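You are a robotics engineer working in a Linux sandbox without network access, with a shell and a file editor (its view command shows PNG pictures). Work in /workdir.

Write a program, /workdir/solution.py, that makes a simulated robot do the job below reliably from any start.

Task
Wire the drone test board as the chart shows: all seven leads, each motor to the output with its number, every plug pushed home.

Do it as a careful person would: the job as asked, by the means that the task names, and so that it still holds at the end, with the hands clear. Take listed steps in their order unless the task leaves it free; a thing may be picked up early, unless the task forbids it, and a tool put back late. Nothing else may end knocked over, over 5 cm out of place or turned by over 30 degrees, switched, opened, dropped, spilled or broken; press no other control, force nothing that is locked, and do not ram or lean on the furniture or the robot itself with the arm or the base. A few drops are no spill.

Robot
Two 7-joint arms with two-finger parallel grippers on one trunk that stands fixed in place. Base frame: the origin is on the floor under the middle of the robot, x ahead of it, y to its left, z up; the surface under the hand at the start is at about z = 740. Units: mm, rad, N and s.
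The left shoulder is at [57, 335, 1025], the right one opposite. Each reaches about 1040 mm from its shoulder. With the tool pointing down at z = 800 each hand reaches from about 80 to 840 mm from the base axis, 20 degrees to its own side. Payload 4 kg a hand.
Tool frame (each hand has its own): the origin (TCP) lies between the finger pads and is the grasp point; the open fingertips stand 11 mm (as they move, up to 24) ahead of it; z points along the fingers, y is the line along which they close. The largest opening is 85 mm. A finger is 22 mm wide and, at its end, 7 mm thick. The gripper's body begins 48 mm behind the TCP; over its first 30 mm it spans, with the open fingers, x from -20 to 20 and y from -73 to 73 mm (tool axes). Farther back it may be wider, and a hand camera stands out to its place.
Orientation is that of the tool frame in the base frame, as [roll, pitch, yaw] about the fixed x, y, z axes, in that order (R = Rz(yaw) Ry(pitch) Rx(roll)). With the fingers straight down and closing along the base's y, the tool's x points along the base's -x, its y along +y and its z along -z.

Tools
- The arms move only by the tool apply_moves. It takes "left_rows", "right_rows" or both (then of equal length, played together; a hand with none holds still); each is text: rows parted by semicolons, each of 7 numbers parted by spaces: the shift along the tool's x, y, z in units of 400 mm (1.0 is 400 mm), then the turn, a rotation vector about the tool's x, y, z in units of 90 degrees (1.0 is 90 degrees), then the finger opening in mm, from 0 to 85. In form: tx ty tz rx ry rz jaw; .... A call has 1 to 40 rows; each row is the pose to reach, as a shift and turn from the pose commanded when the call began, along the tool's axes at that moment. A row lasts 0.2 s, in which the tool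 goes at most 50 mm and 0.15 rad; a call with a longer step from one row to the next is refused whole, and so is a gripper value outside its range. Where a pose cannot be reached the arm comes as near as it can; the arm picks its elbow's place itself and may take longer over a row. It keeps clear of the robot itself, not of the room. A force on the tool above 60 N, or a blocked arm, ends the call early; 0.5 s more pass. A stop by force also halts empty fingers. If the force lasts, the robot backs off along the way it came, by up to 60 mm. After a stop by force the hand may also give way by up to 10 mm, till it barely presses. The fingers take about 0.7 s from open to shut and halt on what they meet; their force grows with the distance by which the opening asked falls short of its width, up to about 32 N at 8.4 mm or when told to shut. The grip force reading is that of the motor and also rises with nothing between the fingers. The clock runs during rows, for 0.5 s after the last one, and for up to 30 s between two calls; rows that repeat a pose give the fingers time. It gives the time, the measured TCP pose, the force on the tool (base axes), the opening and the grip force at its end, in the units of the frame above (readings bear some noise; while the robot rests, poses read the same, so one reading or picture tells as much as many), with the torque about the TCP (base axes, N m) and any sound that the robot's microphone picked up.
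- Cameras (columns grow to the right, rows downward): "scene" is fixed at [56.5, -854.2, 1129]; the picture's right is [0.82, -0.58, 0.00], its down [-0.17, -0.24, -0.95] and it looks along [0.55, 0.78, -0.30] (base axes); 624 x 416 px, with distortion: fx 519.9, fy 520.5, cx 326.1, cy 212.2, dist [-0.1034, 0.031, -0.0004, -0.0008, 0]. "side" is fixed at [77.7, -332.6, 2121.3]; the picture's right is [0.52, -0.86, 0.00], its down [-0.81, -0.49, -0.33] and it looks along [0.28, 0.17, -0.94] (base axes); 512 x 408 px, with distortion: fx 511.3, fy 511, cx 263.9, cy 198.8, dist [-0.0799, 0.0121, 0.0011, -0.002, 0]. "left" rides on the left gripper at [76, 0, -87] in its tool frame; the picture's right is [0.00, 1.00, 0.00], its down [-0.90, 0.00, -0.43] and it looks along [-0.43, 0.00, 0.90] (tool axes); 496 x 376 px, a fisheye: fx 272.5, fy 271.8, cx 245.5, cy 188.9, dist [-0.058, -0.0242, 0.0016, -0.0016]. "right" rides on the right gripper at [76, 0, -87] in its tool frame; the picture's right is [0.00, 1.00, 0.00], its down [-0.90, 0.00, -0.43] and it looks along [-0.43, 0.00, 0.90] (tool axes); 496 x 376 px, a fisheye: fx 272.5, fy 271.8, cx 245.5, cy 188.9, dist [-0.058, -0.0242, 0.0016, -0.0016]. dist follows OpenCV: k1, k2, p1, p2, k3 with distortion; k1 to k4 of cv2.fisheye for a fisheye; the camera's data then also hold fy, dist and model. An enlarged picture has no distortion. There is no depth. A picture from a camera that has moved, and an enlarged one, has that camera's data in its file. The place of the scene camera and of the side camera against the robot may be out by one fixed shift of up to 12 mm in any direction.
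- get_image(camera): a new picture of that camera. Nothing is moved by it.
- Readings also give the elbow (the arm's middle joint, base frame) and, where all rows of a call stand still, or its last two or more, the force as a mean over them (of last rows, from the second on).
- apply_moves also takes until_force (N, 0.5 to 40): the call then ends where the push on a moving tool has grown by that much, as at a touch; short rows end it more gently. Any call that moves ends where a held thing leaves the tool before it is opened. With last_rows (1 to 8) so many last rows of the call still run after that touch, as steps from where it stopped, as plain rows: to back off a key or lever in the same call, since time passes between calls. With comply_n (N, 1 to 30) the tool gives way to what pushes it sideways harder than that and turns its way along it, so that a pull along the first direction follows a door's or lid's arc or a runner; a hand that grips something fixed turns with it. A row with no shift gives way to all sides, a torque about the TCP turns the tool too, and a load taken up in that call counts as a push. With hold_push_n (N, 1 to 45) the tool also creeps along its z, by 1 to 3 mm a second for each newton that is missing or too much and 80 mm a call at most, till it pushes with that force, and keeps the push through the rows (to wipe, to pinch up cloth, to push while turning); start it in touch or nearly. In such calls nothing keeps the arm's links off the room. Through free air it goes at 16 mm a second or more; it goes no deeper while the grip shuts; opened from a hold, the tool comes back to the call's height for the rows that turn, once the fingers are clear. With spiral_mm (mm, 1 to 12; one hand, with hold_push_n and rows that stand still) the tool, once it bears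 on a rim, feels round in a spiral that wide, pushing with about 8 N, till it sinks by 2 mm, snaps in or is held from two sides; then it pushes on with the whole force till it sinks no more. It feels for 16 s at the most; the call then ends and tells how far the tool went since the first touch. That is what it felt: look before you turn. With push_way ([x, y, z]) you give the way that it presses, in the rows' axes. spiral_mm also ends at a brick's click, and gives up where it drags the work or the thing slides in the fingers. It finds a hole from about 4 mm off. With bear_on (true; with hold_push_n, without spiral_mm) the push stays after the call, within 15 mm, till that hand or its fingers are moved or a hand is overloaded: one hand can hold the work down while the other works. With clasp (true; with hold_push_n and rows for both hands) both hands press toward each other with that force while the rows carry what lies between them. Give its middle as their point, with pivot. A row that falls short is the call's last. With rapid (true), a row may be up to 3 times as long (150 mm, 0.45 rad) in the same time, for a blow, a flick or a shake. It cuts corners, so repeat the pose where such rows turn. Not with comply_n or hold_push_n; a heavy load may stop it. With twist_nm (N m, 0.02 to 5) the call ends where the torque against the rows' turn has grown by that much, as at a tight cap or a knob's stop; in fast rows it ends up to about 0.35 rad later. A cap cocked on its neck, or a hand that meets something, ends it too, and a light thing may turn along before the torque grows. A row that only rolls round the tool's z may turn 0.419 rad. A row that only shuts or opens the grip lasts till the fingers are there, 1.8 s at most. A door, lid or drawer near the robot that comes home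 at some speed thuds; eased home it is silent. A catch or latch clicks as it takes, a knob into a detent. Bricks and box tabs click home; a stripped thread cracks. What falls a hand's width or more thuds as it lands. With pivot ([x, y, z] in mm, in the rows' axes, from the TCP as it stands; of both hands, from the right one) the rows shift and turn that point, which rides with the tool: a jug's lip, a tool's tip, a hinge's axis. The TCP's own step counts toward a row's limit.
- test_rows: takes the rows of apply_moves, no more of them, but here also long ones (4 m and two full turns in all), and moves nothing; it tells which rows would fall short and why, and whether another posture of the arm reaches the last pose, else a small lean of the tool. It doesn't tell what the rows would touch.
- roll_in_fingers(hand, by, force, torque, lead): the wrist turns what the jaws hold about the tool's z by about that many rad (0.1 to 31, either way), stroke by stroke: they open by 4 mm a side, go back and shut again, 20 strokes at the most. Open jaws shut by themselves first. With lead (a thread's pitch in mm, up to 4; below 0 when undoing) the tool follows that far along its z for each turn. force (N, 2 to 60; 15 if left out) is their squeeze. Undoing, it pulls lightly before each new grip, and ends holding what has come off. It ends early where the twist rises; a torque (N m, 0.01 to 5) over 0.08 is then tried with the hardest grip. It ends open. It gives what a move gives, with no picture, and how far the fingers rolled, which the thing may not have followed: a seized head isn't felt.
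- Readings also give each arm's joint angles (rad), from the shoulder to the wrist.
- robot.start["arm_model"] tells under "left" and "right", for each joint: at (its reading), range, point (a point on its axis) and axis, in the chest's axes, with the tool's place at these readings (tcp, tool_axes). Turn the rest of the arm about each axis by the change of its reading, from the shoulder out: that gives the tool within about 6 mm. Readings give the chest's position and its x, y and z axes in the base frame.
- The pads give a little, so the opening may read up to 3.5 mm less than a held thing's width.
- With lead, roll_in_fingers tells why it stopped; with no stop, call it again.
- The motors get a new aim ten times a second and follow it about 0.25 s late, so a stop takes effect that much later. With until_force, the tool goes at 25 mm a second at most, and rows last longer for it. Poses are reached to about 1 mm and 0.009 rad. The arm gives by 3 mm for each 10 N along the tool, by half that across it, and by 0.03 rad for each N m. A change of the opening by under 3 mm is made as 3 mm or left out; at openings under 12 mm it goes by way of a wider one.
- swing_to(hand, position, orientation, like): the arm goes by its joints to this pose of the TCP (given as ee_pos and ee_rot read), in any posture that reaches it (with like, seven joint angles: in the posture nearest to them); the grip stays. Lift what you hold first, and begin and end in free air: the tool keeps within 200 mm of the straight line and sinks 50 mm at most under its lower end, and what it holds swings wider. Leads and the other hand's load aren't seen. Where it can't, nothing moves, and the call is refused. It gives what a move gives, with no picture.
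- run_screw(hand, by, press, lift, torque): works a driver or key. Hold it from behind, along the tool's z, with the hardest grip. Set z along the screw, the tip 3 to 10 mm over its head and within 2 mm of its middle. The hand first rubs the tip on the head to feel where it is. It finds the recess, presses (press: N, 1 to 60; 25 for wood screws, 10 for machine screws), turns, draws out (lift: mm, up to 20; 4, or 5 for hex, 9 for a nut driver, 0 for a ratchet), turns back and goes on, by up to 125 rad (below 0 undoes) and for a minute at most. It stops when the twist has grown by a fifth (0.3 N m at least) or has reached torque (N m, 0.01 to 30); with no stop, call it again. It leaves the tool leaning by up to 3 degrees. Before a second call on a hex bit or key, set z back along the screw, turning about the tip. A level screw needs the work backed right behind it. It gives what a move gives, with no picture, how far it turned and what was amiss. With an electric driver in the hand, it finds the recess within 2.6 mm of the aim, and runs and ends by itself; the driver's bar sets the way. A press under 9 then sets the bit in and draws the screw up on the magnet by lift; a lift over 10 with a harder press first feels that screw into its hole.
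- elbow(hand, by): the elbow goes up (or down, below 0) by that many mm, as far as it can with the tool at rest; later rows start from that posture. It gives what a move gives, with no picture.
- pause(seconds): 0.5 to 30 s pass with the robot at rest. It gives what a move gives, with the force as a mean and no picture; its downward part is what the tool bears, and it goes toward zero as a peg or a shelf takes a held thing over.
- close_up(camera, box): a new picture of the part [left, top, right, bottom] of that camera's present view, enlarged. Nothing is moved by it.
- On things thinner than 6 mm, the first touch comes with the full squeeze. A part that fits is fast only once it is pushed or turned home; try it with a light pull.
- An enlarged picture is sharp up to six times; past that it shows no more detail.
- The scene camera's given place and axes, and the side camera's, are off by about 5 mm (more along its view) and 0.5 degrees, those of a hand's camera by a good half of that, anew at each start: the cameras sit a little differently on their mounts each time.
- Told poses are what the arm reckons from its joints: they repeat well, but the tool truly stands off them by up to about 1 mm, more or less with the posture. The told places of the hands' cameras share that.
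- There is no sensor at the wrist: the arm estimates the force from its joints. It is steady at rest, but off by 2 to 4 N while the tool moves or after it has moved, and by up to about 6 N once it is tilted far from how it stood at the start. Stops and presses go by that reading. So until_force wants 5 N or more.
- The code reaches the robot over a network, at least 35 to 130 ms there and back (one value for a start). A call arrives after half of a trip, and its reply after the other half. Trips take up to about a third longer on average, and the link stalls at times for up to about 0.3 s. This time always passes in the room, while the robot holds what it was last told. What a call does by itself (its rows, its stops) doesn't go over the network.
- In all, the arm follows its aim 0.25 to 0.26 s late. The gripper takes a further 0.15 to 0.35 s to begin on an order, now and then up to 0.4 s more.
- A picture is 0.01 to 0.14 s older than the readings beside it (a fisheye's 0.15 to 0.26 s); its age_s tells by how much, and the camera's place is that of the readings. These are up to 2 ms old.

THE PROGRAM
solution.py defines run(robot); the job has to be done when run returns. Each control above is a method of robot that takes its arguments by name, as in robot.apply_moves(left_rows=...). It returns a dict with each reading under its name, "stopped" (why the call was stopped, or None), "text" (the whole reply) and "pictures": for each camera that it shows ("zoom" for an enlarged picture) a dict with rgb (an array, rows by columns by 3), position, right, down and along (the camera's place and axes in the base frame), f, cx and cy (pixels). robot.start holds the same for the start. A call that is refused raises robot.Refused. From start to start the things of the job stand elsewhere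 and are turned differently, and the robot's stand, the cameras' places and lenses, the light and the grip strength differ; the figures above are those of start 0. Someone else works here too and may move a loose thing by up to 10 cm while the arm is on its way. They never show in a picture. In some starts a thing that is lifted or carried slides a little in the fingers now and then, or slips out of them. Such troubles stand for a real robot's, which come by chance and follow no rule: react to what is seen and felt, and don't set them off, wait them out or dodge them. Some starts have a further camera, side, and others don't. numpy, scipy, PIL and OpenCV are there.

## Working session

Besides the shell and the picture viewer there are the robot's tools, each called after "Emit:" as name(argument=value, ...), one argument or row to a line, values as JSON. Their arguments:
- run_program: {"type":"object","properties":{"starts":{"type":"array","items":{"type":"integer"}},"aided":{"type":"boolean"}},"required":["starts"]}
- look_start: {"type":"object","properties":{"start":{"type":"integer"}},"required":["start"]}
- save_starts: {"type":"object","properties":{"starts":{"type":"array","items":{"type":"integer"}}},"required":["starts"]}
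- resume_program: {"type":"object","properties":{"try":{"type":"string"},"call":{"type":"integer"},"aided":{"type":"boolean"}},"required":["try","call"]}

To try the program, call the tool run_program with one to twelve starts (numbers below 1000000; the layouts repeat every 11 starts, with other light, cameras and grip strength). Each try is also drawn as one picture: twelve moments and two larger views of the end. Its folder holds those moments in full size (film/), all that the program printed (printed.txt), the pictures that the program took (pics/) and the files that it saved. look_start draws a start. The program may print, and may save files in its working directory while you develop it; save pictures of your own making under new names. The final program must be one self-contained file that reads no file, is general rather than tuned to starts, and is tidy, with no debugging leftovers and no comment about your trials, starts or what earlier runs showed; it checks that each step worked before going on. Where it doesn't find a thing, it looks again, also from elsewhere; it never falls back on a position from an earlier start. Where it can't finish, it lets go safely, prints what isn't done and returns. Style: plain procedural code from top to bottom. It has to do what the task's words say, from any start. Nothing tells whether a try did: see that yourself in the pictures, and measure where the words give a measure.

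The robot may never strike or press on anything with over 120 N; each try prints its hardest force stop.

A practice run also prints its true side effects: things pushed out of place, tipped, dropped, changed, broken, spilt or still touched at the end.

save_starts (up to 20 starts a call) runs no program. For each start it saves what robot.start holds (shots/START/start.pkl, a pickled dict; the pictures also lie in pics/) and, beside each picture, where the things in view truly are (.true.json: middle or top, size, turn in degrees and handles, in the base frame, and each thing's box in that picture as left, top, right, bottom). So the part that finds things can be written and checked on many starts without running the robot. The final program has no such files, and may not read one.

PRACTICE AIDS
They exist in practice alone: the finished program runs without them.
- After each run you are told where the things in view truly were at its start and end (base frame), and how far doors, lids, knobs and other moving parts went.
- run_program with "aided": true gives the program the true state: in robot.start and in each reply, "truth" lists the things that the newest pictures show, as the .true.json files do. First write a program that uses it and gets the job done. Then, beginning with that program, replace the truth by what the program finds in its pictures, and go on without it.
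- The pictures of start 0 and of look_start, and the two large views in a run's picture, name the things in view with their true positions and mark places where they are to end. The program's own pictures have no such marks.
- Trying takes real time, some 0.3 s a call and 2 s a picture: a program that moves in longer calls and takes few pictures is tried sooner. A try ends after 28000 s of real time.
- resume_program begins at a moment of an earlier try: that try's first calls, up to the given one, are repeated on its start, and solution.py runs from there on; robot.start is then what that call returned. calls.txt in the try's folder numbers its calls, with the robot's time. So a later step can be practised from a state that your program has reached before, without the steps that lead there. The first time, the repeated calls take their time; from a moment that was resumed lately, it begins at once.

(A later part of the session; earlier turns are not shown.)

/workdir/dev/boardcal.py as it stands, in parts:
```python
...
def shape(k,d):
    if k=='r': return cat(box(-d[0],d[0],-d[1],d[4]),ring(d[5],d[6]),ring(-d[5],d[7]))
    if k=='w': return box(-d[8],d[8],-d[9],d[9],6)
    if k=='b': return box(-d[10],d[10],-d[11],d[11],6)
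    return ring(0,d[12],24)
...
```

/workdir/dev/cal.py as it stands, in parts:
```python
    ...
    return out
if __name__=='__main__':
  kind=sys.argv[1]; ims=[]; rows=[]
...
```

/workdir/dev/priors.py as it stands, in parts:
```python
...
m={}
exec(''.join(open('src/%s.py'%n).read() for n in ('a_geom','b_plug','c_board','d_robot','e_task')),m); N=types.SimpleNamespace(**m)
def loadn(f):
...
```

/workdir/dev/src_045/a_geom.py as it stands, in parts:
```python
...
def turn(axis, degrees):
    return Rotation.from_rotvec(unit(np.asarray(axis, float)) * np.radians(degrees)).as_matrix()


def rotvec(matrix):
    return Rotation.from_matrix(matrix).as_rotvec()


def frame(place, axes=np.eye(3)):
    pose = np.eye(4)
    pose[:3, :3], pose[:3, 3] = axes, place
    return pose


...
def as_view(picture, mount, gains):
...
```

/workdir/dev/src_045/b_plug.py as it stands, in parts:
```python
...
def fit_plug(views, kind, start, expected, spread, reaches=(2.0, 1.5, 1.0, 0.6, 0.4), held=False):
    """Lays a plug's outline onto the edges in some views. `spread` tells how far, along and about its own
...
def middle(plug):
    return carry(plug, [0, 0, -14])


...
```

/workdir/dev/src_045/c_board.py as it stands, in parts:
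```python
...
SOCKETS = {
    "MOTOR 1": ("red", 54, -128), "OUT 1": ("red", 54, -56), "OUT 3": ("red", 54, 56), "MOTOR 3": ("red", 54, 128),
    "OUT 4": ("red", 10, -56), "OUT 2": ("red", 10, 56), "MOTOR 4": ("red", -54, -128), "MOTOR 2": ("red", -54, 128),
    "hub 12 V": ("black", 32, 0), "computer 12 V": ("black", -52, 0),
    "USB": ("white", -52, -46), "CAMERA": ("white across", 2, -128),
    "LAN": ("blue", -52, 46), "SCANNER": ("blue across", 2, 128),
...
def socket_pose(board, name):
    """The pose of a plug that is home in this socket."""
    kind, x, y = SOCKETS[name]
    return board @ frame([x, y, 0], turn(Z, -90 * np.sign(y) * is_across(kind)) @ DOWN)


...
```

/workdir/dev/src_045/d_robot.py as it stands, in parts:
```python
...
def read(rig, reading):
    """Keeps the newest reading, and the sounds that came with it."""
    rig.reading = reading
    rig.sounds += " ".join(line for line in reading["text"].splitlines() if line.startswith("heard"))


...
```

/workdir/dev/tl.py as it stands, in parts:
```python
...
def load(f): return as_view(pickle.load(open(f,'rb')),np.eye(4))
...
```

Emit:
run_program(
  starts=[6000,6001,6002,6003,6004,6005,6006,6007,6008,6009,6010,6011],
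)

```text
start 6000: the program ran to its end; ended at 1018 s after 635 calls; force stops 0; side effects: none; picture: runs/045_start6000/film.png
truly, at the start (base frame, mm): red power lead middle [575.0, 179.0, 743.0]; yellow power plug middle [431.0, 173.0, 745.0], turned -88.0 degrees; yellow power plug middle [719.0, 185.0, 745.0], turned -88.0 degrees; red power lead middle [630.0, -283.0, 743.0]; yellow power plug middle [488.0, -307.0, 745.0], turned -80.0 degrees; yellow power plug middle [772.0, -259.0, 745.0], turned -80.0 degrees; red power lead middle [647.0, 275.0, 743.0]; yellow power plug middle [503.0, 269.0, 745.0], turned -88.0 degrees; yellow power plug middle [791.0, 281.0, 745.0], turned -88.0 degrees; red power lead middle [678.0, -371.0, 743.0]; yellow power plug middle [534.0, -376.0, 745.0], turned -88.0 degrees; yellow power plug middle [822.0, -367.0, 745.0], turned -88.0 degrees; black barrel lead middle [552.0, 289.0, 743.0]; black barrel plug middle [409.0, 280.0, 745.0], turned -86.0 degrees; black barrel plug middle [695.0, 298.0, 745.0], turned -86.0 degrees; blue network lead middle [690.0, -422.0, 744.0]
truly, at the end (base frame, mm): red power lead middle [595.0, 41.0, 863.0]; yellow power plug middle [551.0, 78.0, 789.0], turned 90.0 degrees; yellow power plug middle [615.0, 6.0, 789.0], turned 90.0 degrees; red power lead middle [662.0, 47.0, 867.0]; yellow power plug middle [659.0, 6.0, 789.0], turned 90.0 degrees; yellow power plug middle [659.0, 78.0, 789.0], turned 90.0 degrees; red power lead middle [589.0, -139.0, 856.0]; yellow power plug middle [615.0, -106.0, 789.0], turned 90.0 degrees; yellow power plug middle [551.0, -178.0, 789.0], turned 90.0 degrees; red power lead middle [667.0, -140.0, 867.0];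 yellow power plug middle [659.0, -178.0, 789.0], turned 90.0 degrees; yellow power plug middle [659.0, -106.0, 789.0], turned 90.0 degrees; black barrel lead middle [604.0, -53.0, 866.0]; black barrel plug middle [553.0, -50.0, 789.0], turned 90.0 degrees; black barrel plug middle [637.0, -50.0, 789.0], turned 90.0 degrees; blue network lead middle [582.0, 37.0, 865.0]
All seven leads are plugged in.

start 6001: the program ran to its end; ended at 1001 s after 628 calls; force stops 0; side effects: none; picture: runs/045_start6001/film.png
truly, at the start (base frame, mm): red power lead middle [645.0, 238.0, 743.0]; yellow power plug middle [505.0, 204.0, 745.0], turned -73.0 degrees; yellow power plug middle [788.0, 257.0, 745.0], turned -86.0 degrees; red power lead middle [557.0, -303.0, 743.0]; yellow power plug middle [413.0, -304.0, 745.0], turned -90.0 degrees; yellow power plug middle [701.0, -302.0, 745.0], turned -90.0 degrees; red power lead middle [576.0, 240.0, 746.0]; yellow power plug middle [433.0, 253.0, 745.0], turned -90.0 degrees; yellow power plug middle [715.0, 205.0, 746.0], turned -109.0 degrees; red power lead middle [675.0, -354.0, 743.0]; yellow power plug middle [531.0, -340.0, 745.0], turned -95.0 degrees; yellow power plug middle [818.0, -367.0, 745.0], turned -95.0 degrees; black barrel lead middle [657.0, 305.0, 743.0]; black barrel plug middle [517.0, 273.0, 745.0], turned -77.0 degrees; black barrel plug middle [797.0, 338.0, 745.0], turned -77.0 degrees; blue network lead middle [680.0, -420.0, 744.0]
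truly, at the end (base frame, mm): red power lead middle [593.0, 40.0, 864.0]; yellow power plug middle [551.0, 78.0, 789.0], turned 90.0 degrees; yellow power plug middle [615.0, 6.0, 789.0], turned 90.0 degrees; red power lead middle [668.0, -140.0, 866.0]; yellow power plug middle [659.0, -178.0, 789.0], turned 90.0 degrees; yellow power plug middle [659.0, -106.0, 789.0], turned 90.0 degrees; red power lead middle [673.0, 44.0, 865.0]; yellow power plug middle [659.0, 78.0, 789.0], turned 90.0 degrees; yellow power plug middle [659.0, 6.0, 789.0], turned 90.0 degrees; red power lead middle [587.0, -137.0, 865.0]; yellow power plug middle [551.0, -178.0, 789.0], turned 90.0 degrees; yellow power plug middle [615.0, -106.0, 789.0], turned 90.0 degrees; black barrel lead middle [603.0, -53.0, 866.0]; black barrel plug middle [553.0, -50.0, 789.0], turned 90.0 degrees; black barrel plug middle [637.0, -50.0, 789.0], turned 90.0 degrees; blue network lead middle [579.0, 38.0, 865.0]
All seven leads are plugged in.

start 6002: the program ran to its end; ended at 1015 s after 634 calls; force stops 0; side effects: none; picture: runs/045_start6002/film.png
truly, at the start (base frame, mm): red power lead middle [632.0, 176.0, 743.0]; yellow power plug middle [488.0, 174.0, 745.0], turned -84.0 degrees; yellow power plug middle [775.0, 163.0, 745.0], turned -98.0 degrees; red power lead middle [659.0, -321.0, 743.0]; yellow power plug middle [521.0, -281.0, 745.0], turned -103.0 degrees; yellow power plug middle [798.0, -360.0, 745.0], turned -102.0 degrees; red power lead middle [597.0, 213.0, 743.0]; yellow power plug middle [453.0, 215.0, 745.0], turned -91.0 degrees; yellow power plug middle [741.0, 210.0, 745.0], turned -91.0 degrees; red power lead middle [646.0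, -339.0, 746.0]; yellow power plug middle [510.0, -383.0, 745.0], turned -78.0 degrees; yellow power plug middle [770.0, -268.0, 746.0], turned -53.0 degrees; black barrel lead middle [667.0, 318.0, 743.0]; black barrel plug middle [526.0, 287.0, 745.0], turned -75.0 degrees; black barrel plug middle [807.0, 347.0, 745.0], turned -78.0 degrees; blue network lead middle [629.0, -439.0, 744.0]
truly, at the end (base frame, mm): red power lead middle [593.0, 40.0, 864.0]; yellow power plug middle [551.0, 78.0, 789.0], turned 90.0 degrees; yellow power plug middle [615.0, 6.0, 789.0], turned 90.0 degrees; red power lead middle [588.0, -138.0, 865.0]; yellow power plug middle [551.0, -178.0, 789.0], turned 90.0 degrees; yellow power plug middle [615.0, -106.0, 789.0], turned 90.0 degrees; red power lead middle [671.0, -144.0, 865.0]; yellow power plug middle [659.0, -106.0, 789.0], turned 90.0 degrees; yellow power plug middle [659.0, -178.0, 789.0], turned 90.0 degrees; red power lead middle [662.0, 46.0, 867.0]; yellow power plug middle [659.0, 6.0, 789.0], turned 90.0 degrees; yellow power plug middle [659.0, 78.0, 789.0], turned 90.0 degrees; black barrel lead middle [603.0, -53.0, 866.0]; black barrel plug middle [553.0, -50.0, 789.0], turned 90.0 degrees; black barrel plug middle [637.0, -50.0, 789.0], turned 90.0 degrees; blue network lead middle [579.0, 38.0, 865.0]
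All seven leads are plugged in.

start 6003: the program ran to its end; ended at 1037 s after 628 calls; force stops 0; side effects: none; picture: runs/045_start6003/film.png
truly, at the start (base frame, mm): red power lead middle [668.0, 195.0, 745.0]; yellow power plug middle [525.0, 203.0, 746.0], turned -99.0 degrees; yellow power plug middle [812.0, 198.0, 745.0], turned -89.0 degrees; red power lead middle [593.0, -276.0, 744.0]; yellow power plug middle [451.0, -254.0, 745.0], turned -99.0 degrees; yellow power plug middle [736.0, -294.0, 748.0], turned -97.0 degrees; red power lead middle [593.0, 201.0, 743.0]; yellow power plug middle [457.0, 156.0, 745.0], turned -78.0 degrees; yellow power plug middle [727.0, 255.0, 745.0], turned -70.0 degrees; red power lead middle [671.0, -299.0, 743.0]; yellow power plug middle [528.0, -290.0, 745.0], turned -88.0 degrees; yellow power plug middle [812.0, -329.0, 745.0], turned -105.0 degrees; black barrel lead middle [650.0, 347.0, 743.0]; black barrel plug middle [511.0, 383.0, 745.0], turned -106.0 degrees; black barrel plug middle [788.0, 305.0, 745.0], turned -111.0 degrees; blue network lead middle [636.0, -388.0, 744.0]
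truly, at the end (base frame, mm): red power lead middle [592.0, 40.0, 864.0]; yellow power plug middle [551.0, 78.0, 789.0], turned 90.0 degrees; yellow power plug middle [615.0, 6.0, 789.0], turned 90.0 degrees; red power lead middle [662.0, 47.0, 867.0]; yellow power plug middle [659.0, 6.0, 789.0], turned 90.0 degrees; yellow power plug middle [659.0, 78.0, 789.0], turned 90.0 degrees; red power lead middle [590.0, -139.0, 856.0]; yellow power plug middle [615.0, -106.0, 789.0], turned 90.0 degrees; yellow power plug middle [551.0, -178.0, 789.0], turned 90.0 degrees; red power lead middle [667.0, -140.0, 867.0]; yellow power plug middle [659.0, -178.0, 789.0], turned 90.0 degrees; yellow power plug middle [659.0, -106.0, 789.0], turned 90.0 degrees; black barrel lead middle [603.0, -53.0, 866.0]; black barrel plug middle [553.0, -50.0, 789.0], turned 90.0 degrees; black barrel plug middle [637.0, -50.0, 789.0], turned 90.0 degrees; blue network lead middle [581.0, 38.0, 865.0]
All seven leads are plugged in.

start 6004: the program ran to its end; ended at 1156 s after 681 calls; force stops 0; side effects: none; picture: runs/045_start6004/film.png
truly, at the start (base frame, mm): red power lead middle [564.0, 193.0, 743.0]; yellow power plug middle [420.0, 203.0, 745.0], turned -94.0 degrees; yellow power plug middle [708.0, 184.0, 745.0], turned -94.0 degrees; red power lead middle [644.0, -325.0, 743.0]; yellow power plug middle [500.0, -309.0, 745.0], turned -96.0 degrees; yellow power plug middle [787.0, -342.0, 745.0], turned -96.0 degrees; red power lead middle [634.0, 213.0, 743.0]; yellow power plug middle [490.0, 218.0, 745.0], turned -92.0 degrees; yellow power plug middle [777.0, 208.0, 745.0], turned -92.0 degrees; red power lead middle [581.0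, -350.0, 743.0]; yellow power plug middle [437.0, -348.0, 745.0], turned -91.0 degrees; yellow power plug middle [725.0, -352.0, 745.0], turned -91.0 degrees; black barrel lead middle [697.0, 292.0, 743.0]; black barrel plug middle [553.0, 293.0, 745.0], turned -90.0 degrees; black barrel plug middle [840.0, 291.0, 745.0], turned -90.0 degrees; blue network lead middle [647.0, -425.0, 744.0]
truly, at the end (base frame, mm): red power lead middle [690.0, 44.0, 849.0]; yellow power plug middle [659.0, 78.0, 789.0], turned 90.0 degrees; yellow power plug middle [659.0, 6.0, 789.0], turned 90.0 degrees; red power lead middle [563.0, 40.0, 846.0]; yellow power plug middle [615.0, 6.0, 789.0], turned 90.0 degrees; yellow power plug middle [551.0, 78.0, 789.0], turned 90.0 degrees; red power lead middle [592.0, -138.0, 853.0]; yellow power plug middle [615.0, -106.0, 789.0], turned 90.0 degrees; yellow power plug middle [551.0, -178.0, 789.0], turned 90.0 degrees; red power lead middle [667.0, -140.0, 867.0]; yellow power plug middle [659.0, -178.0, 789.0], turned 90.0 degrees; yellow power plug middle [659.0, -106.0, 789.0], turned 90.0 degrees; black barrel lead middle [603.0, -52.0, 866.0]; black barrel plug middle [553.0, -50.0, 789.0], turned 90.0 degrees; black barrel plug middle [637.0, -50.0, 789.0], turned 91.0 degrees; blue network lead middle [582.0, 34.0, 865.0]
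OUT 3 to MOTOR 3: stopped in row 15 (right hand): the held thing left the tool
All seven leads are plugged in.

start 6005: the program ran to its end; ended at 1583 s after 914 calls; force stops 0; side effects: none; picture: runs/045_start6005/film.png
truly, at the start (base frame, mm): red power lead middle [558.0, 186.0, 743.0]; yellow power plug middle [415.0, 165.0, 745.0], turned -82.0 degrees; yellow power plug middle [700.0, 207.0, 745.0], turned -82.0 degrees; red power lead middle [571.0, -273.0, 743.0]; yellow power plug middle [428.0, -263.0, 745.0], turned -94.0 degrees; yellow power plug middle [715.0, -283.0, 745.0], turned -94.0 degrees; red power lead middle [625.0, 241.0, 743.0]; yellow power plug middle [481.0, 246.0, 745.0], turned -92.0 degrees; yellow power plug middle [769.0, 235.0, 745.0], turned -92.0 degrees; red power lead middle [631.0, -328.0, 745.0]; yellow power plug middle [493.0, -371.0, 745.0], turned -71.0 degrees; yellow power plug middle [770.0, -293.0, 745.0], turned -78.0 degrees; black barrel lead middle [582.0, 291.0, 743.0]; black barrel plug middle [438.0, 289.0, 745.0], turned -89.0 degrees; black barrel plug middle [725.0, 294.0, 745.0], turned -89.0 degrees; blue network lead middle [629.0, -333.0, 744.0]
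truly, at the end (base frame, mm): red power lead middle [672.0, -140.0, 865.0]; yellow power plug middle [659.0, -106.0, 789.0], turned 90.0 degrees; yellow power plug middle [659.0, -178.0, 789.0], turned 90.0 degrees; red power lead middle [559.0, 40.0, 846.0]; yellow power plug middle [615.0, 6.0, 789.0], turned 90.0 degrees; yellow power plug middle [551.0, 78.0, 789.0], turned 90.0 degrees; red power lead middle [672.0, 44.0, 865.0]; yellow power plug middle [659.0, 78.0, 789.0], turned 90.0 degrees; yellow power plug middle [659.0, 6.0, 789.0], turned 90.0 degrees; red power lead middle [586.0, -136.0, 865.0]; yellow power plug middle [551.0, -178.0, 789.0], turned 90.0 degrees; yellow power plug middle [615.0, -106.0, 789.0], turned 90.0 degrees; black barrel lead middle [591.0, -45.0, 824.0]; black barrel plug middle [637.0, -50.0, 789.0], turned 90.0 degrees; black barrel plug middle [554.0, -50.0, 790.0], turned 90.0 degrees; blue network lead middle [586.0, 36.0, 865.0]
the plug in computer 12 V has come out
hub 12 V to computer 12 V: stopped in row 1 (right hand): the held thing left the tool
hub 12 V to computer 12 V: the hanging plug is not to be made out
hub 12 V to computer 12 V: the hanging plug is not to be made out
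hub 12 V to computer 12 V: the hanging plug is not to be made out
All seven leads are plugged in.

start 6006: the program ran to its end; ended at 1067 s after 631 calls; force stops 0; side effects: none; picture: runs/045_start6006/film.png
truly, at the start (base frame, mm): red power lead middle [605.0, 208.0, 745.0]; yellow power plug middle [461.0, 210.0, 745.0], turned -92.0 degrees; yellow power plug middle [749.0, 210.0, 746.0], turned -89.0 degrees; red power lead middle [558.0, -275.0, 743.0]; yellow power plug middle [414.0, -281.0, 745.0], turned -88.0 degrees; yellow power plug middle [702.0, -269.0, 745.0], turned -88.0 degrees; red power lead middle [666.0, 209.0, 743.0]; yellow power plug middle [533.0, 262.0, 745.0], turned -111.0 degrees; yellow power plug middle [799.0, 154.0, 745.0], turned -112.0 degrees; red power lead middle [583.0, -324.0, 743.0]; yellow power plug middle [439.0, -327.0, 745.0], turned -89.0 degrees; yellow power plug middle [727.0, -322.0, 745.0], turned -89.0 degrees; black barrel lead middle [611.0, 283.0, 743.0]; black barrel plug middle [467.0, 290.0, 745.0], turned -92.0 degrees; black barrel plug middle [755.0, 277.0, 745.0], turned -92.0 degrees; blue network lead middle [625.0, -417.0, 744.0]
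truly, at the end (base frame, mm): red power lead middle [674.0, 47.0, 864.0]; yellow power plug middle [659.0, 78.0, 789.0], turned 90.0 degrees; yellow power plug middle [659.0, 6.0, 789.0], turned 90.0 degrees; red power lead middle [588.0, -138.0, 865.0]; yellow power plug middle [551.0, -178.0, 789.0], turned 90.0 degrees; yellow power plug middle [615.0, -106.0, 789.0], turned 90.0 degrees; red power lead middle [590.0, 43.0, 864.0]; yellow power plug middle [551.0, 80.0, 790.0], turned 90.0 degrees; yellow power plug middle [615.0, 6.0, 789.0], turned 90.0 degrees; red power lead middle [667.0, -140.0, 867.0]; yellow power plug middle [659.0, -178.0, 789.0], turned 90.0 degrees; yellow power plug middle [659.0, -106.0, 789.0], turned 90.0 degrees; black barrel lead middle [603.0, -54.0, 866.0]; black barrel plug middle [553.0, -50.0, 789.0], turned 90.0 degrees; black barrel plug middle [637.0, -50.0, 789.0], turned 90.0 degrees; blue network lead middle [580.0, 37.0, 865.0]
All seven leads are plugged in.

start 6007: the program ran to its end; ended at 1040 s after 630 calls; force stops 0; side effects: none; picture: runs/045_start6007/film.png
truly, at the start (base frame, mm): red power lead middle [601.0, 167.0, 743.0]; yellow power plug middle [457.0, 182.0, 745.0], turned -96.0 degrees; yellow power plug middle [744.0, 153.0, 745.0], turned -96.0 degrees; red power lead middle [692.0, -321.0, 746.0]; yellow power plug middle [549.0, -303.0, 746.0], turned -98.0 degrees; yellow power plug middle [835.0, -332.0, 745.0], turned -92.0 degrees; red power lead middle [602.0, 245.0, 743.0]; yellow power plug middle [458.0, 252.0, 745.0], turned -93.0 degrees; yellow power plug middle [746.0, 238.0, 745.0], turned -93.0 degrees; red power lead middle [658.0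, -321.0, 743.0]; yellow power plug middle [521.0, -364.0, 745.0], turned -78.0 degrees; yellow power plug middle [791.0, -265.0, 745.0], turned -67.0 degrees; black barrel lead middle [679.0, 307.0, 743.0]; black barrel plug middle [535.0, 317.0, 745.0], turned -94.0 degrees; black barrel plug middle [822.0, 298.0, 745.0], turned -94.0 degrees; blue network lead middle [587.0, -395.0, 744.0]
truly, at the end (base frame, mm): red power lead middle [593.0, 40.0, 864.0]; yellow power plug middle [551.0, 78.0, 789.0], turned 90.0 degrees; yellow power plug middle [615.0, 6.0, 789.0], turned 90.0 degrees; red power lead middle [664.0, 49.0, 866.0]; yellow power plug middle [659.0, 6.0, 789.0], turned 90.0 degrees; yellow power plug middle [659.0, 78.0, 789.0], turned 90.0 degrees; red power lead middle [592.0, -138.0, 854.0]; yellow power plug middle [615.0, -106.0, 789.0], turned 90.0 degrees; yellow power plug middle [551.0, -178.0, 789.0], turned 90.0 degrees; red power lead middle [666.0, -140.0, 867.0]; yellow power plug middle [659.0, -178.0, 789.0], turned 90.0 degrees; yellow power plug middle [659.0, -106.0, 789.0], turned 90.0 degrees; black barrel lead middle [604.0, -52.0, 866.0]; black barrel plug middle [553.0, -50.0, 789.0], turned 90.0 degrees; black barrel plug middle [637.0, -50.0, 789.0], turned 90.0 degrees; blue network lead middle [580.0, 38.0, 865.0]
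All seven leads are plugged in.

start 6008: the program ran to its end; ended at 1029 s after 628 calls; force stops 0; side effects: none; picture: runs/045_start6008/film.png
truly, at the start (base frame, mm): red power lead middle [577.0, 187.0, 743.0]; yellow power plug middle [434.0, 168.0, 745.0], turned -83.0 degrees; yellow power plug middle [720.0, 205.0, 745.0], turned -83.0 degrees; red power lead middle [666.0, -270.0, 743.0]; yellow power plug middle [522.0, -272.0, 745.0], turned -89.0 degrees; yellow power plug middle [810.0, -268.0, 745.0], turned -89.0 degrees; red power lead middle [682.0, 261.0, 743.0]; yellow power plug middle [538.0, 253.0, 745.0], turned -87.0 degrees; yellow power plug middle [826.0, 269.0, 745.0], turned -87.0 degrees; red power lead middle [697.0, -349.0, 743.0]; yellow power plug middle [555.0, -368.0, 745.0], turned -83.0 degrees; yellow power plug middle [840.0, -330.0, 745.0], turned -83.0 degrees; black barrel lead middle [573.0, 342.0, 743.0]; black barrel plug middle [439.0, 392.0, 745.0], turned -108.0 degrees; black barrel plug middle [708.0, 294.0, 745.0], turned -107.0 degrees; blue network lead middle [594.0, -316.0, 744.0]
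truly, at the end (base frame, mm): red power lead middle [584.0, -142.0, 857.0]; yellow power plug middle [615.0, -106.0, 789.0], turned 90.0 degrees; yellow power plug middle [551.0, -178.0, 789.0], turned 90.0 degrees; red power lead middle [666.0, 42.0, 867.0]; yellow power plug middle [659.0, 6.0, 789.0], turned 90.0 degrees; yellow power plug middle [659.0, 78.0, 789.0], turned 90.0 degrees; red power lead middle [668.0, -144.0, 865.0]; yellow power plug middle [659.0, -106.0, 789.0], turned 90.0 degrees; yellow power plug middle [659.0, -178.0, 789.0], turned 90.0 degrees; red power lead middle [562.0, 40.0, 845.0]; yellow power plug middle [615.0, 6.0, 789.0], turned 90.0 degrees; yellow power plug middle [551.0, 78.0, 789.0], turned 90.0 degrees; black barrel lead middle [604.0, -53.0, 866.0]; black barrel plug middle [553.0, -50.0, 789.0], turned 89.0 degrees; black barrel plug middle [637.0, -50.0, 789.0], turned 90.0 degrees; blue network lead middle [582.0, 33.0, 865.0]
All seven leads are plugged in.

start 6009: the program ran to its end; ended at 1105 s after 668 calls; force stops 1, the hardest at 60 N; side effects: none; picture: runs/045_start6009/film.png
truly, at the start (base frame, mm): red power lead middle [655.0, 216.0, 743.0]; yellow power plug middle [516.0, 180.0, 745.0], turned -75.0 degrees; yellow power plug middle [795.0, 253.0, 745.0], turned -75.0 degrees; red power lead middle [578.0, -279.0, 743.0]; yellow power plug middle [435.0, -296.0, 745.0], turned -83.0 degrees; yellow power plug middle [721.0, -261.0, 745.0], turned -83.0 degrees; red power lead middle [665.0, 286.0, 744.0]; yellow power plug middle [525.0, 253.0, 746.0], turned -74.0 degrees; yellow power plug middle [806.0, 315.0, 745.0], turned -78.0 degrees; red power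 lead middle [548.0, -342.0, 743.0]; yellow power plug middle [405.0, -356.0, 745.0], turned -84.0 degrees; yellow power plug middle [691.0, -328.0, 745.0], turned -84.0 degrees; black barrel lead middle [569.0, 219.0, 743.0]; black barrel plug middle [425.0, 221.0, 745.0], turned -91.0 degrees; black barrel plug middle [712.0, 214.0, 746.0], turned -95.0 degrees; blue network lead middle [680.0, -396.0, 744.0]
truly, at the end (base frame, mm): red power lead middle [690.0, -136.0, 848.0]; yellow power plug middle [659.0, -106.0, 789.0], turned 90.0 degrees; yellow power plug middle [659.0, -178.0, 789.0], turned 90.0 degrees; red power lead middle [564.0, 39.0, 846.0]; yellow power plug middle [615.0, 6.0, 789.0], turned 90.0 degrees; yellow power plug middle [551.0, 78.0, 789.0], turned 90.0 degrees; red power lead middle [589.0, -139.0, 857.0]; yellow power plug middle [615.0, -106.0, 789.0], turned 90.0 degrees; yellow power plug middle [551.0, -178.0, 789.0], turned 90.0 degrees; red power lead middle [661.0, 48.0, 867.0]; yellow power plug middle [659.0, 6.0, 789.0], turned 90.0 degrees; yellow power plug middle [659.0, 78.0, 789.0], turned 90.0 degrees; black barrel lead middle [602.0, -53.0, 866.0]; black barrel plug middle [553.0, -50.0, 789.0], turned 90.0 degrees; black barrel plug middle [637.0, -50.0, 790.0], turned 90.0 degrees; blue network lead middle [583.0, 33.0, 865.0]
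OUT 1 to MOTOR 1: stopped in row 12 (left hand): the held thing left the tool
OUT 4 to MOTOR 4: stopped in row 2 (left hand): the force on the tool passed its limit at 60 N (the readings are from after the stop)
All seven leads are plugged in.

start 6010: the program ran to its end; ended at 1051 s after 639 calls; force stops 0; side effects: none; picture: runs/045_start6010/film.png
truly, at the start (base frame, mm): red power lead middle [548.0, 176.0, 743.0]; yellow power plug middle [404.0, 186.0, 745.0], turned -94.0 degrees; yellow power plug middle [691.0, 166.0, 745.0], turned -94.0 degrees; red power lead middle [646.0, -308.0, 743.0]; yellow power plug middle [507.0, -269.0, 745.0], turned -106.0 degrees; yellow power plug middle [784.0, -347.0, 745.0], turned -106.0 degrees; red power lead middle [567.0, 237.0, 743.0]; yellow power plug middle [423.0, 230.0, 745.0], turned -87.0 degrees; yellow power plug middle [711.0, 244.0, 745.0], turned -87.0 degrees; red power lead middle [554.0, -345.0, 743.0]; yellow power plug middle [410.0, -345.0, 745.0], turned -90.0 degrees; yellow power plug middle [698.0, -345.0, 745.0], turned -90.0 degrees; black barrel lead middle [567.0, 288.0, 743.0]; black barrel plug middle [423.0, 285.0, 745.0], turned -89.0 degrees; black barrel plug middle [711.0, 290.0, 745.0], turned -89.0 degrees; blue network lead middle [674.0, -434.0, 744.0]
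truly, at the end (base frame, mm): red power lead middle [674.0, 47.0, 864.0]; yellow power plug middle [659.0, 78.0, 789.0], turned 90.0 degrees; yellow power plug middle [659.0, 6.0, 789.0], turned 90.0 degrees; red power lead middle [576.0, 41.0, 863.0]; yellow power plug middle [615.0, 6.0, 789.0], turned 90.0 degrees; yellow power plug middle [551.0, 78.0, 789.0], turned 90.0 degrees; red power lead middle [591.0, -139.0, 856.0]; yellow power plug middle [615.0, -106.0, 789.0], turned 90.0 degrees; yellow power plug middle [551.0, -178.0, 789.0], turned 90.0 degrees; red power lead middle [667.0, -140.0, 867.0]; yellow power plug middle [659.0, -178.0, 789.0], turned 90.0 degrees; yellow power plug middle [659.0, -106.0, 789.0], turned 90.0 degrees; black barrel lead middle [604.0, -53.0, 866.0]; black barrel plug middle [553.0, -50.0, 789.0], turned 90.0 degrees; black barrel plug middle [637.0, -50.0, 789.0], turned 90.0 degrees; blue network lead middle [582.0, 34.0, 865.0]
All seven leads are plugged in.

start 6011: the program ran to its end; ended at 1060 s after 654 calls; force stops 0; side effects: none; picture: runs/045_start6011/film.png
truly, at the start (base frame, mm): red power lead middle [575.0, 179.0, 743.0]; yellow power plug middle [431.0, 173.0, 745.0], turned -88.0 degrees; yellow power plug middle [719.0, 185.0, 745.0], turned -88.0 degrees; red power lead middle [630.0, -283.0, 743.0]; yellow power plug middle [488.0, -307.0, 745.0], turned -80.0 degrees; yellow power plug middle [772.0, -259.0, 745.0], turned -80.0 degrees; red power lead middle [647.0, 275.0, 743.0]; yellow power plug middle [503.0, 269.0, 745.0], turned -88.0 degrees; yellow power plug middle [791.0, 281.0, 745.0], turned -88.0 degrees; red power lead middle [678.0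, -371.0, 743.0]; yellow power plug middle [534.0, -376.0, 745.0], turned -88.0 degrees; yellow power plug middle [822.0, -367.0, 745.0], turned -88.0 degrees; black barrel lead middle [552.0, 289.0, 743.0]; black barrel plug middle [409.0, 280.0, 745.0], turned -86.0 degrees; black barrel plug middle [695.0, 298.0, 745.0], turned -86.0 degrees; blue network lead middle [690.0, -422.0, 744.0]
truly, at the end (base frame, mm): red power lead middle [670.0, -140.0, 865.0]; yellow power plug middle [659.0, -106.0, 789.0], turned 90.0 degrees; yellow power plug middle [659.0, -178.0, 789.0], turned 90.0 degrees; red power lead middle [569.0, 47.0, 851.0]; yellow power plug middle [615.0, 6.0, 789.0], turned 90.0 degrees; yellow power plug middle [551.0, 79.0, 790.0], turned 90.0 degrees; red power lead middle [587.0, -139.0, 857.0]; yellow power plug middle [615.0, -106.0, 789.0], turned 90.0 degrees; yellow power plug middle [551.0, -178.0, 789.0], turned 90.0 degrees; red power lead middle [662.0, 47.0, 867.0]; yellow power plug middle [659.0, 6.0, 789.0], turned 90.0 degrees; yellow power plug middle [659.0, 78.0, 789.0], turned 90.0 degrees; black barrel lead middle [620.0, -30.0, 845.0]; black barrel plug middle [553.0, -50.0, 789.0], turned 90.0 degrees; black barrel plug middle [637.0, -50.0, 789.0], turned 90.0 degrees; blue network lead middle [582.0, 34.0, 865.0]
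hub 12 V to computer 12 V: stopped in row 12 (left hand): the held thing left the tool
All seven leads are plugged in.
```

```bash
cd /workdir && cat dev/ends.py && python3 dev/ends.py runs/045_start* && ls runs/045_start6006 runs/045_start6006/film && ls runs/045_start6006/pics | tail -5 && tail -50 runs/045_start6006/calls.txt | cut -c1-150 | head -20
```

```text
import sys,glob,json,cv2,numpy as np
T={'USB':(553,-96,790),'CAM':(607,-178,790),'LAN':(553,-4,790),'SCAN':(607,78,790)}
rows=[]
for d in sys.argv[1:]:
    F=sorted(glob.glob(d+'/pics/*_zoom.json'),key=lambda f:int(f.split('/')[-1].split('_')[0]))[-48:]
    J=[json.load(open(f)) for f in F]; row=[]
    for k,p in T.items():
        best=None
        for f,j in zip(F,J):
            v=np.array(p)-j['position']; v=v/np.linalg.norm(v)
            c=np.array([v@j['right'],v@j['down'],v@j['along']]); im=None
            u=c[:2]/c[2]*j['f']+[j['cx'],j['cy']]
            w=j.get('width') or cv2.imread(f[:-4]+'png').shape[1]; h=j.get('height') or w
            if np.hypot(u[0]-w/2,u[1]-h/2)<0.2*w:
                side=abs(v[1]) if k in('CAM','SCAN') else abs(v[0])
                if best is None or side>best[0]: best=(side,f)
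        im=cv2.imread(best[1][:-4]+'png') if best else np.zeros((160,160,3),np.uint8)
        im=cv2.resize(im,(160,160),interpolation=cv2.INTER_AREA); cv2.putText(im,d.split('start')[1]+' '+k,(2,12),0,0.4,(0,255,255),1); row.append(im)
    rows.append(np.hstack(row))
if len(rows)%2: rows.append(0*rows[0])
cv2.imwrite('v/a.png',np.vstack([np.hstack(rows[i:i+2]) for i in range(0,len(rows),2)]))
runs/045_start6006:
calls.txt
film
film.png
pics
printed.txt
solution.py

runs/045_start6006/film:
00_0s.png
01_53s.png
02_80s.png
03_119s.png
04_172s.png
05_252s.png
06_320s.png
07_448s.png
08_626s.png
09_829s.png
10_925s.png
11_1067s.png
679_zoom.png
680_zoom.json
680_zoom.png
681_zoom.json
681_zoom.png
582 1038.0 s close_up
583 1038.1 s close_up
584 1038.2 s close_up
585 1038.3 s close_up
586 1038.4 s close_up
587 1038.5 s close_up
588 1038.6 s close_up
589 1038.7 s close_up
590 1042.7 s apply_moves
591 1042.8 s close_up
592 1042.9 s close_up
593 1043.1 s close_up
594 1043.2 s close_up
595 1043.3 s close_up
596 1043.4 s close_up
597 1043.5 s close_up
598 1043.6 s close_up
599 1044.6 s apply_moves
600 1046.0 s apply_moves
601 1048.6 s apply_moves
```

View /workdir/v/a.png

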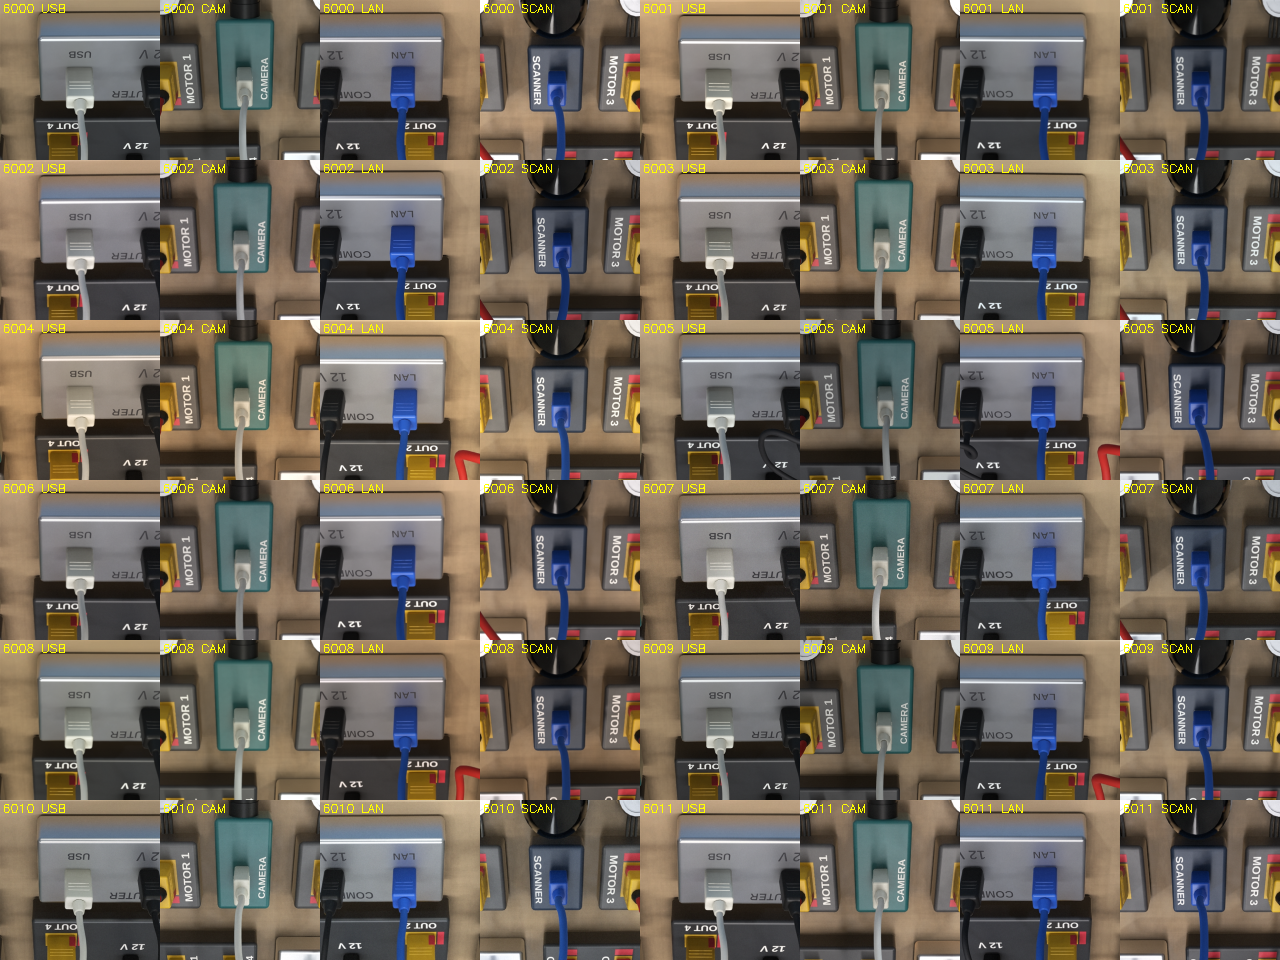

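```bash
cd /workdir && cat > dev/seat.py <<'E'
import sys,glob,json,cv2,numpy as np
rows=[]
for a in sys.argv[1:]:
    run,p=a.split(':'); p=np.array(list(map(float,p.split(',')))); d='runs/'+run.replace('_','_start')
    F=sorted(glob.glob(d+'/pics/*_zoom.json'),key=lambda f:int(f.split('/')[-1].split('_')[0]))[-48:]; row=[]
    for f in F:
        j=json.load(open(f)); v=p-j['position']; c=np.array([v@j['right'],v@j['down'],v@j['along']]); u=c[:2]/c[2]*j['f']+[j['cx'],j['cy']]
        im=cv2.imread(f[:-4]+'png'); h,w=im.shape[:2]
        if np.hypot(u[0]-w/2,u[1]-h/2)<0.15*w:
            r=int(28*j['f']/c[2]); x,y=np.round(u).astype(int); im=cv2.copyMakeBorder(im,r,r,r,r,0)[y:y+2*r,x:x+2*r]
            im=cv2.resize(im,(220,220),interpolation=cv2.INTER_CUBIC); cv2.putText(im,run+' '+f.split('/')[-1][:3],(2,12),0,0.45,(0,255,255),1); row.append(im)
    row=(row+[np.zeros((220,220,3),np.uint8)]*3)[:3]; rows.append(np.hstack(row))
if len(rows)%2: rows.append(0*rows[0])
cv2.imwrite('v/a.png',np.vstack([np.hstack(rows[i:i+2]) for i in range(0,len(rows),2)]))
E
python3 dev/seat.py 045_6000:551,78,789 045_6006:551,78,789 045_6011:551,78,789 045_6002:551,78,789 045_6000:553,-50,789 045_6005:553,-50,789 045_6000:637,-50,789 045_6009:637,-50,789; cat dev/depth.py | head -30
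```

```text
import sys,re,numpy as np
NOSE={'red':9.7,'black':9.5,'white':9.0,'blue':13.5}; D={}
for f in sys.argv[1:]:
    kind=None
    for l in open(f):
        m=re.search(r' held (red|black|white|blue)( across)?',l)
        if m: kind=m.group(1); k2=m.group(0)[6:]
        m=re.search(r'eased tip=\[([^]]*)\]',l)
        if m: D.setdefault(k2,[]).append(float(m.group(1).split()[2])+NOSE[kind])
for k,v in D.items(): v=np.sort(v); print(k,len(v),'median %.1f'%np.median(v),'low',v[:3].round(1),'high',v[-8:].round(1))
```

View /workdir/v/a.png

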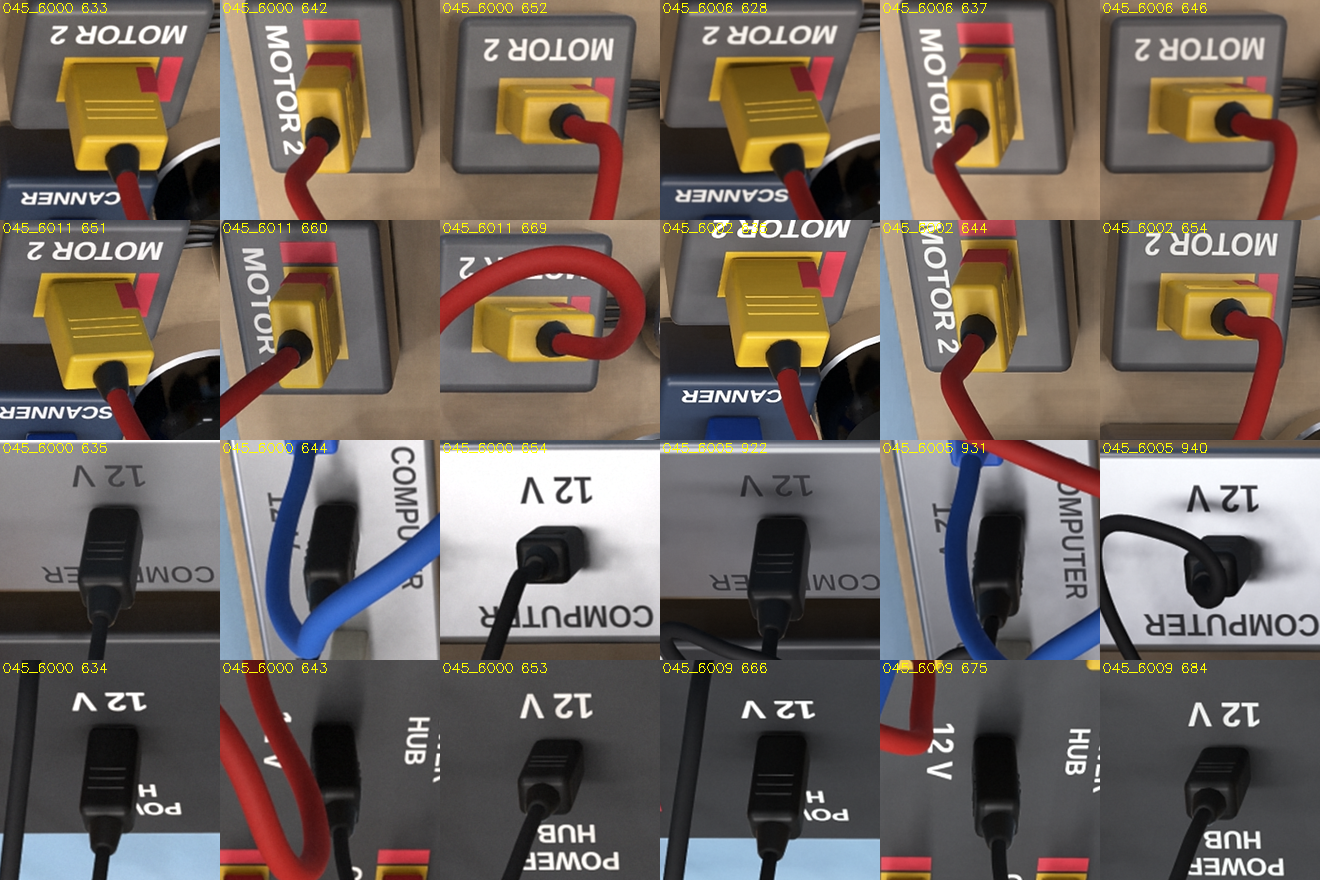

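```bash
cd /workdir && cat > dev/tilts.py <<'E'
import sys,glob,json,cv2,types,numpy as np
m={}
exec(''.join(open('src/%s.py'%n).read() for n in ('a_geom','b_plug','c_board')),m); N=types.SimpleNamespace(**m)
B=N.frame([605,-50,776])
def load(f):
    j=json.load(open(f)); j['rgb']=cv2.imread(f[:-4]+'png')[...,::-1]; return N.as_view(j,np.eye(4),np.ones(3))
def measure(d,name):
    F=sorted(glob.glob(d+'/pics/*_zoom.json'),key=lambda f:int(f.split('/')[-1].split('_')[0]))[-48:]
    S=N.socket_pose(B,name); p=N.middle(S); V=[]
    for f in F:
        j=json.load(open(f)); v=p-j['position']; c=np.array([v@j['right'],v@j['down'],v@j['along']]); u=c[:2]/c[2]*j['f']+[j['cx'],j['cy']]
        if np.linalg.norm(u-j.get('width',496)/2)<0.3*j.get('width',496):
            w=load(f)
            if np.linalg.norm(u-np.array(w['rgb'].shape[1::-1])/2)<0.15*len(w['rgb']): V.append(w)
    out=[]
    for v in V[:3]:
        best=max((N.fit_plug([v],N.SOCKETS[name][0],s,s,[2,2,1,3,3,1],(3,2,1.2,0.6,0.4)) for s in [S@N.frame([0,0,0],N.turn(N.X,a)) for a in (-4,0,4)]),key=lambda f:f[1])
        out.append((np.degrees(N.rotvec(S[:3,:3].T@best[0][:3,:3])),best[1]))
    return out
if __name__=='__main__':
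    names=sys.argv[1].split(',')
    for d in sys.argv[2:]:
        s=d[5:].replace('_start','_')
        for n in names:
            o=measure(d,n); s+=' | %s %s'%(n,'%4.1f (%.2f)'%(o[0][0][0],o[0][1]) if o else '-')
        print(s,flush=True)
E
cat runs/045_start6006/pics/628_zoom.json | tr -d '\n ' | cut -c1-500; echo; time python3 dev/tilts.py "MOTOR 1,OUT 1,OUT 3,MOTOR 3,OUT 4,OUT 2,MOTOR 4,MOTOR 2" runs/045_start*
```

```text
{"position":[355.3,11.0,1013.8],"right":[0.0068,1.0,-0.0031],"down":[0.541,-0.001,0.841],"along":[0.841,-0.0074,-0.541],"f":1318.0,"cx":-84.2,"cy":656.3,"age_s":0.16}

045_6000 | MOTOR 1 -0.8 (0.44) | OUT 1 -3.5 (0.28) | OUT 3 -1.0 (0.53) | MOTOR 3  0.8 (0.56) | OUT 4 -0.1 (0.69) | OUT 2 -0.3 (0.59) | MOTOR 4 -0.8 (0.68) | MOTOR 2  0.5 (0.74)
045_6001 | MOTOR 1 -1.3 (0.66) | OUT 1 -2.4 (0.43) | OUT 3 -0.5 (0.51) | MOTOR 3  0.4 (0.71) | OUT 4 -2.4 (0.51) | OUT 2  1.3 (0.48) | MOTOR 4 -1.3 (0.68) | MOTOR 2  0.0 (0.73)
045_6002 | MOTOR 1 -1.4 (0.29) | OUT 1  3.4 (0.34) | OUT 3 -1.0 (0.43) | MOTOR 3  0.5 (0.75) | OUT 4 -0.4 (0.75) | OUT 2 -0.6 (0.73) | MOTOR 4  2.9 (0.41) | MOTOR 2  3.0 (0.32)
045_6003 | MOTOR 1 -0.7 (0.52) | OUT 1  0.7 (0.57) | OUT 3 -0.8 (0.52) | MOTOR 3 -2.0 (0.44) | OUT 4 -0.1 (0.74) | OUT 2 -0.2 (0.71) | MOTOR 4 -0.5 (0.69) | MOTOR 2  0.2 (0.74)
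045_6004 | MOTOR 1  5.2 (0.30) | OUT 1  0.1 (0.56) | OUT 3 -0.1 (0.63) | MOTOR 3  0.3 (0.73) | OUT 4  1.7 (0.51) | OUT 2 -0.7 (0.79) | MOTOR 4  0.6 (0.50) | MOTOR 2  0.4 (0.78)
045_6005 | MOTOR 1  1.2 (0.48) | OUT 1 -0.1 (0.48) | OUT 3  4.0 (0.30) | MOTOR 3  2.3 (0.42) | OUT 4  0.1 (0.54) | OUT 2  1.0 (0.48) | MOTOR 4  1.8 (0.35) | MOTOR 2  2.0 (0.58)
045_6006 | MOTOR 1 -0.6 (0.67) | OUT 1  1.0 (0.56) | OUT 3 -0.5 (0.49) | MOTOR 3  1.4 (0.70) | OUT 4 -0.2 (0.76) | OUT 2 -0.0 (0.78) | MOTOR 4 -1.2 (0.60) | MOTOR 2  7.0 (0.61)
045_6007 | MOTOR 1 -0.8 (0.61) | OUT 1 -2.1 (0.37) | OUT 3 -0.6 (0.52) | MOTOR 3  1.2 (0.72) | OUT 4 -3.6 (0.39) | OUT 2 -0.3 (0.62) | MOTOR 4 -0.7 (0.70) | MOTOR 2  1.5 (0.62)
045_6008 | MOTOR 1 -0.7 (0.51) | OUT 1  0.6 (0.60) | OUT 3  2.4 (0.39) | MOTOR 3  0.7 (0.61) | OUT 4 -0.3 (0.76) | OUT 2  2.5 (0.54) | MOTOR 4 -1.0 (0.65) | MOTOR 2  1.2 (0.57)
045_6009 | MOTOR 1 -0.8 (0.50) | OUT 1 -0.1 (0.59) | OUT 3 -0.8 (0.51) | MOTOR 3  1.5 (0.36) | OUT 4 -0.6 (0.82) | OUT 2  2.1 (0.46) | MOTOR 4 -1.2 (0.69) | MOTOR 2 -1.1 (0.42)
045_6010 | MOTOR 1 -0.2 (0.52) | OUT 1  0.1 (0.58) | OUT 3 -0.7 (0.58) | MOTOR 3  0.7 (0.62) | OUT 4 -0.3 (0.79) | OUT 2  0.1 (0.79) | MOTOR 4 -0.6 (0.71) | MOTOR 2  0.1 (0.76)
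045_6011 | MOTOR 1  2.7 (0.37) | OUT 1  0.2 (0.62) | OUT 3 -1.7 (0.37) | MOTOR 3  4.4 (0.29) | OUT 4 -0.1 (0.72) | OUT 2  2.8 (0.27) | MOTOR 4 -0.6 (0.72) | MOTOR 2 -1.6 (0.33)
real	0m22.690s
user	0m22.295s
sys	0m0.483s
```

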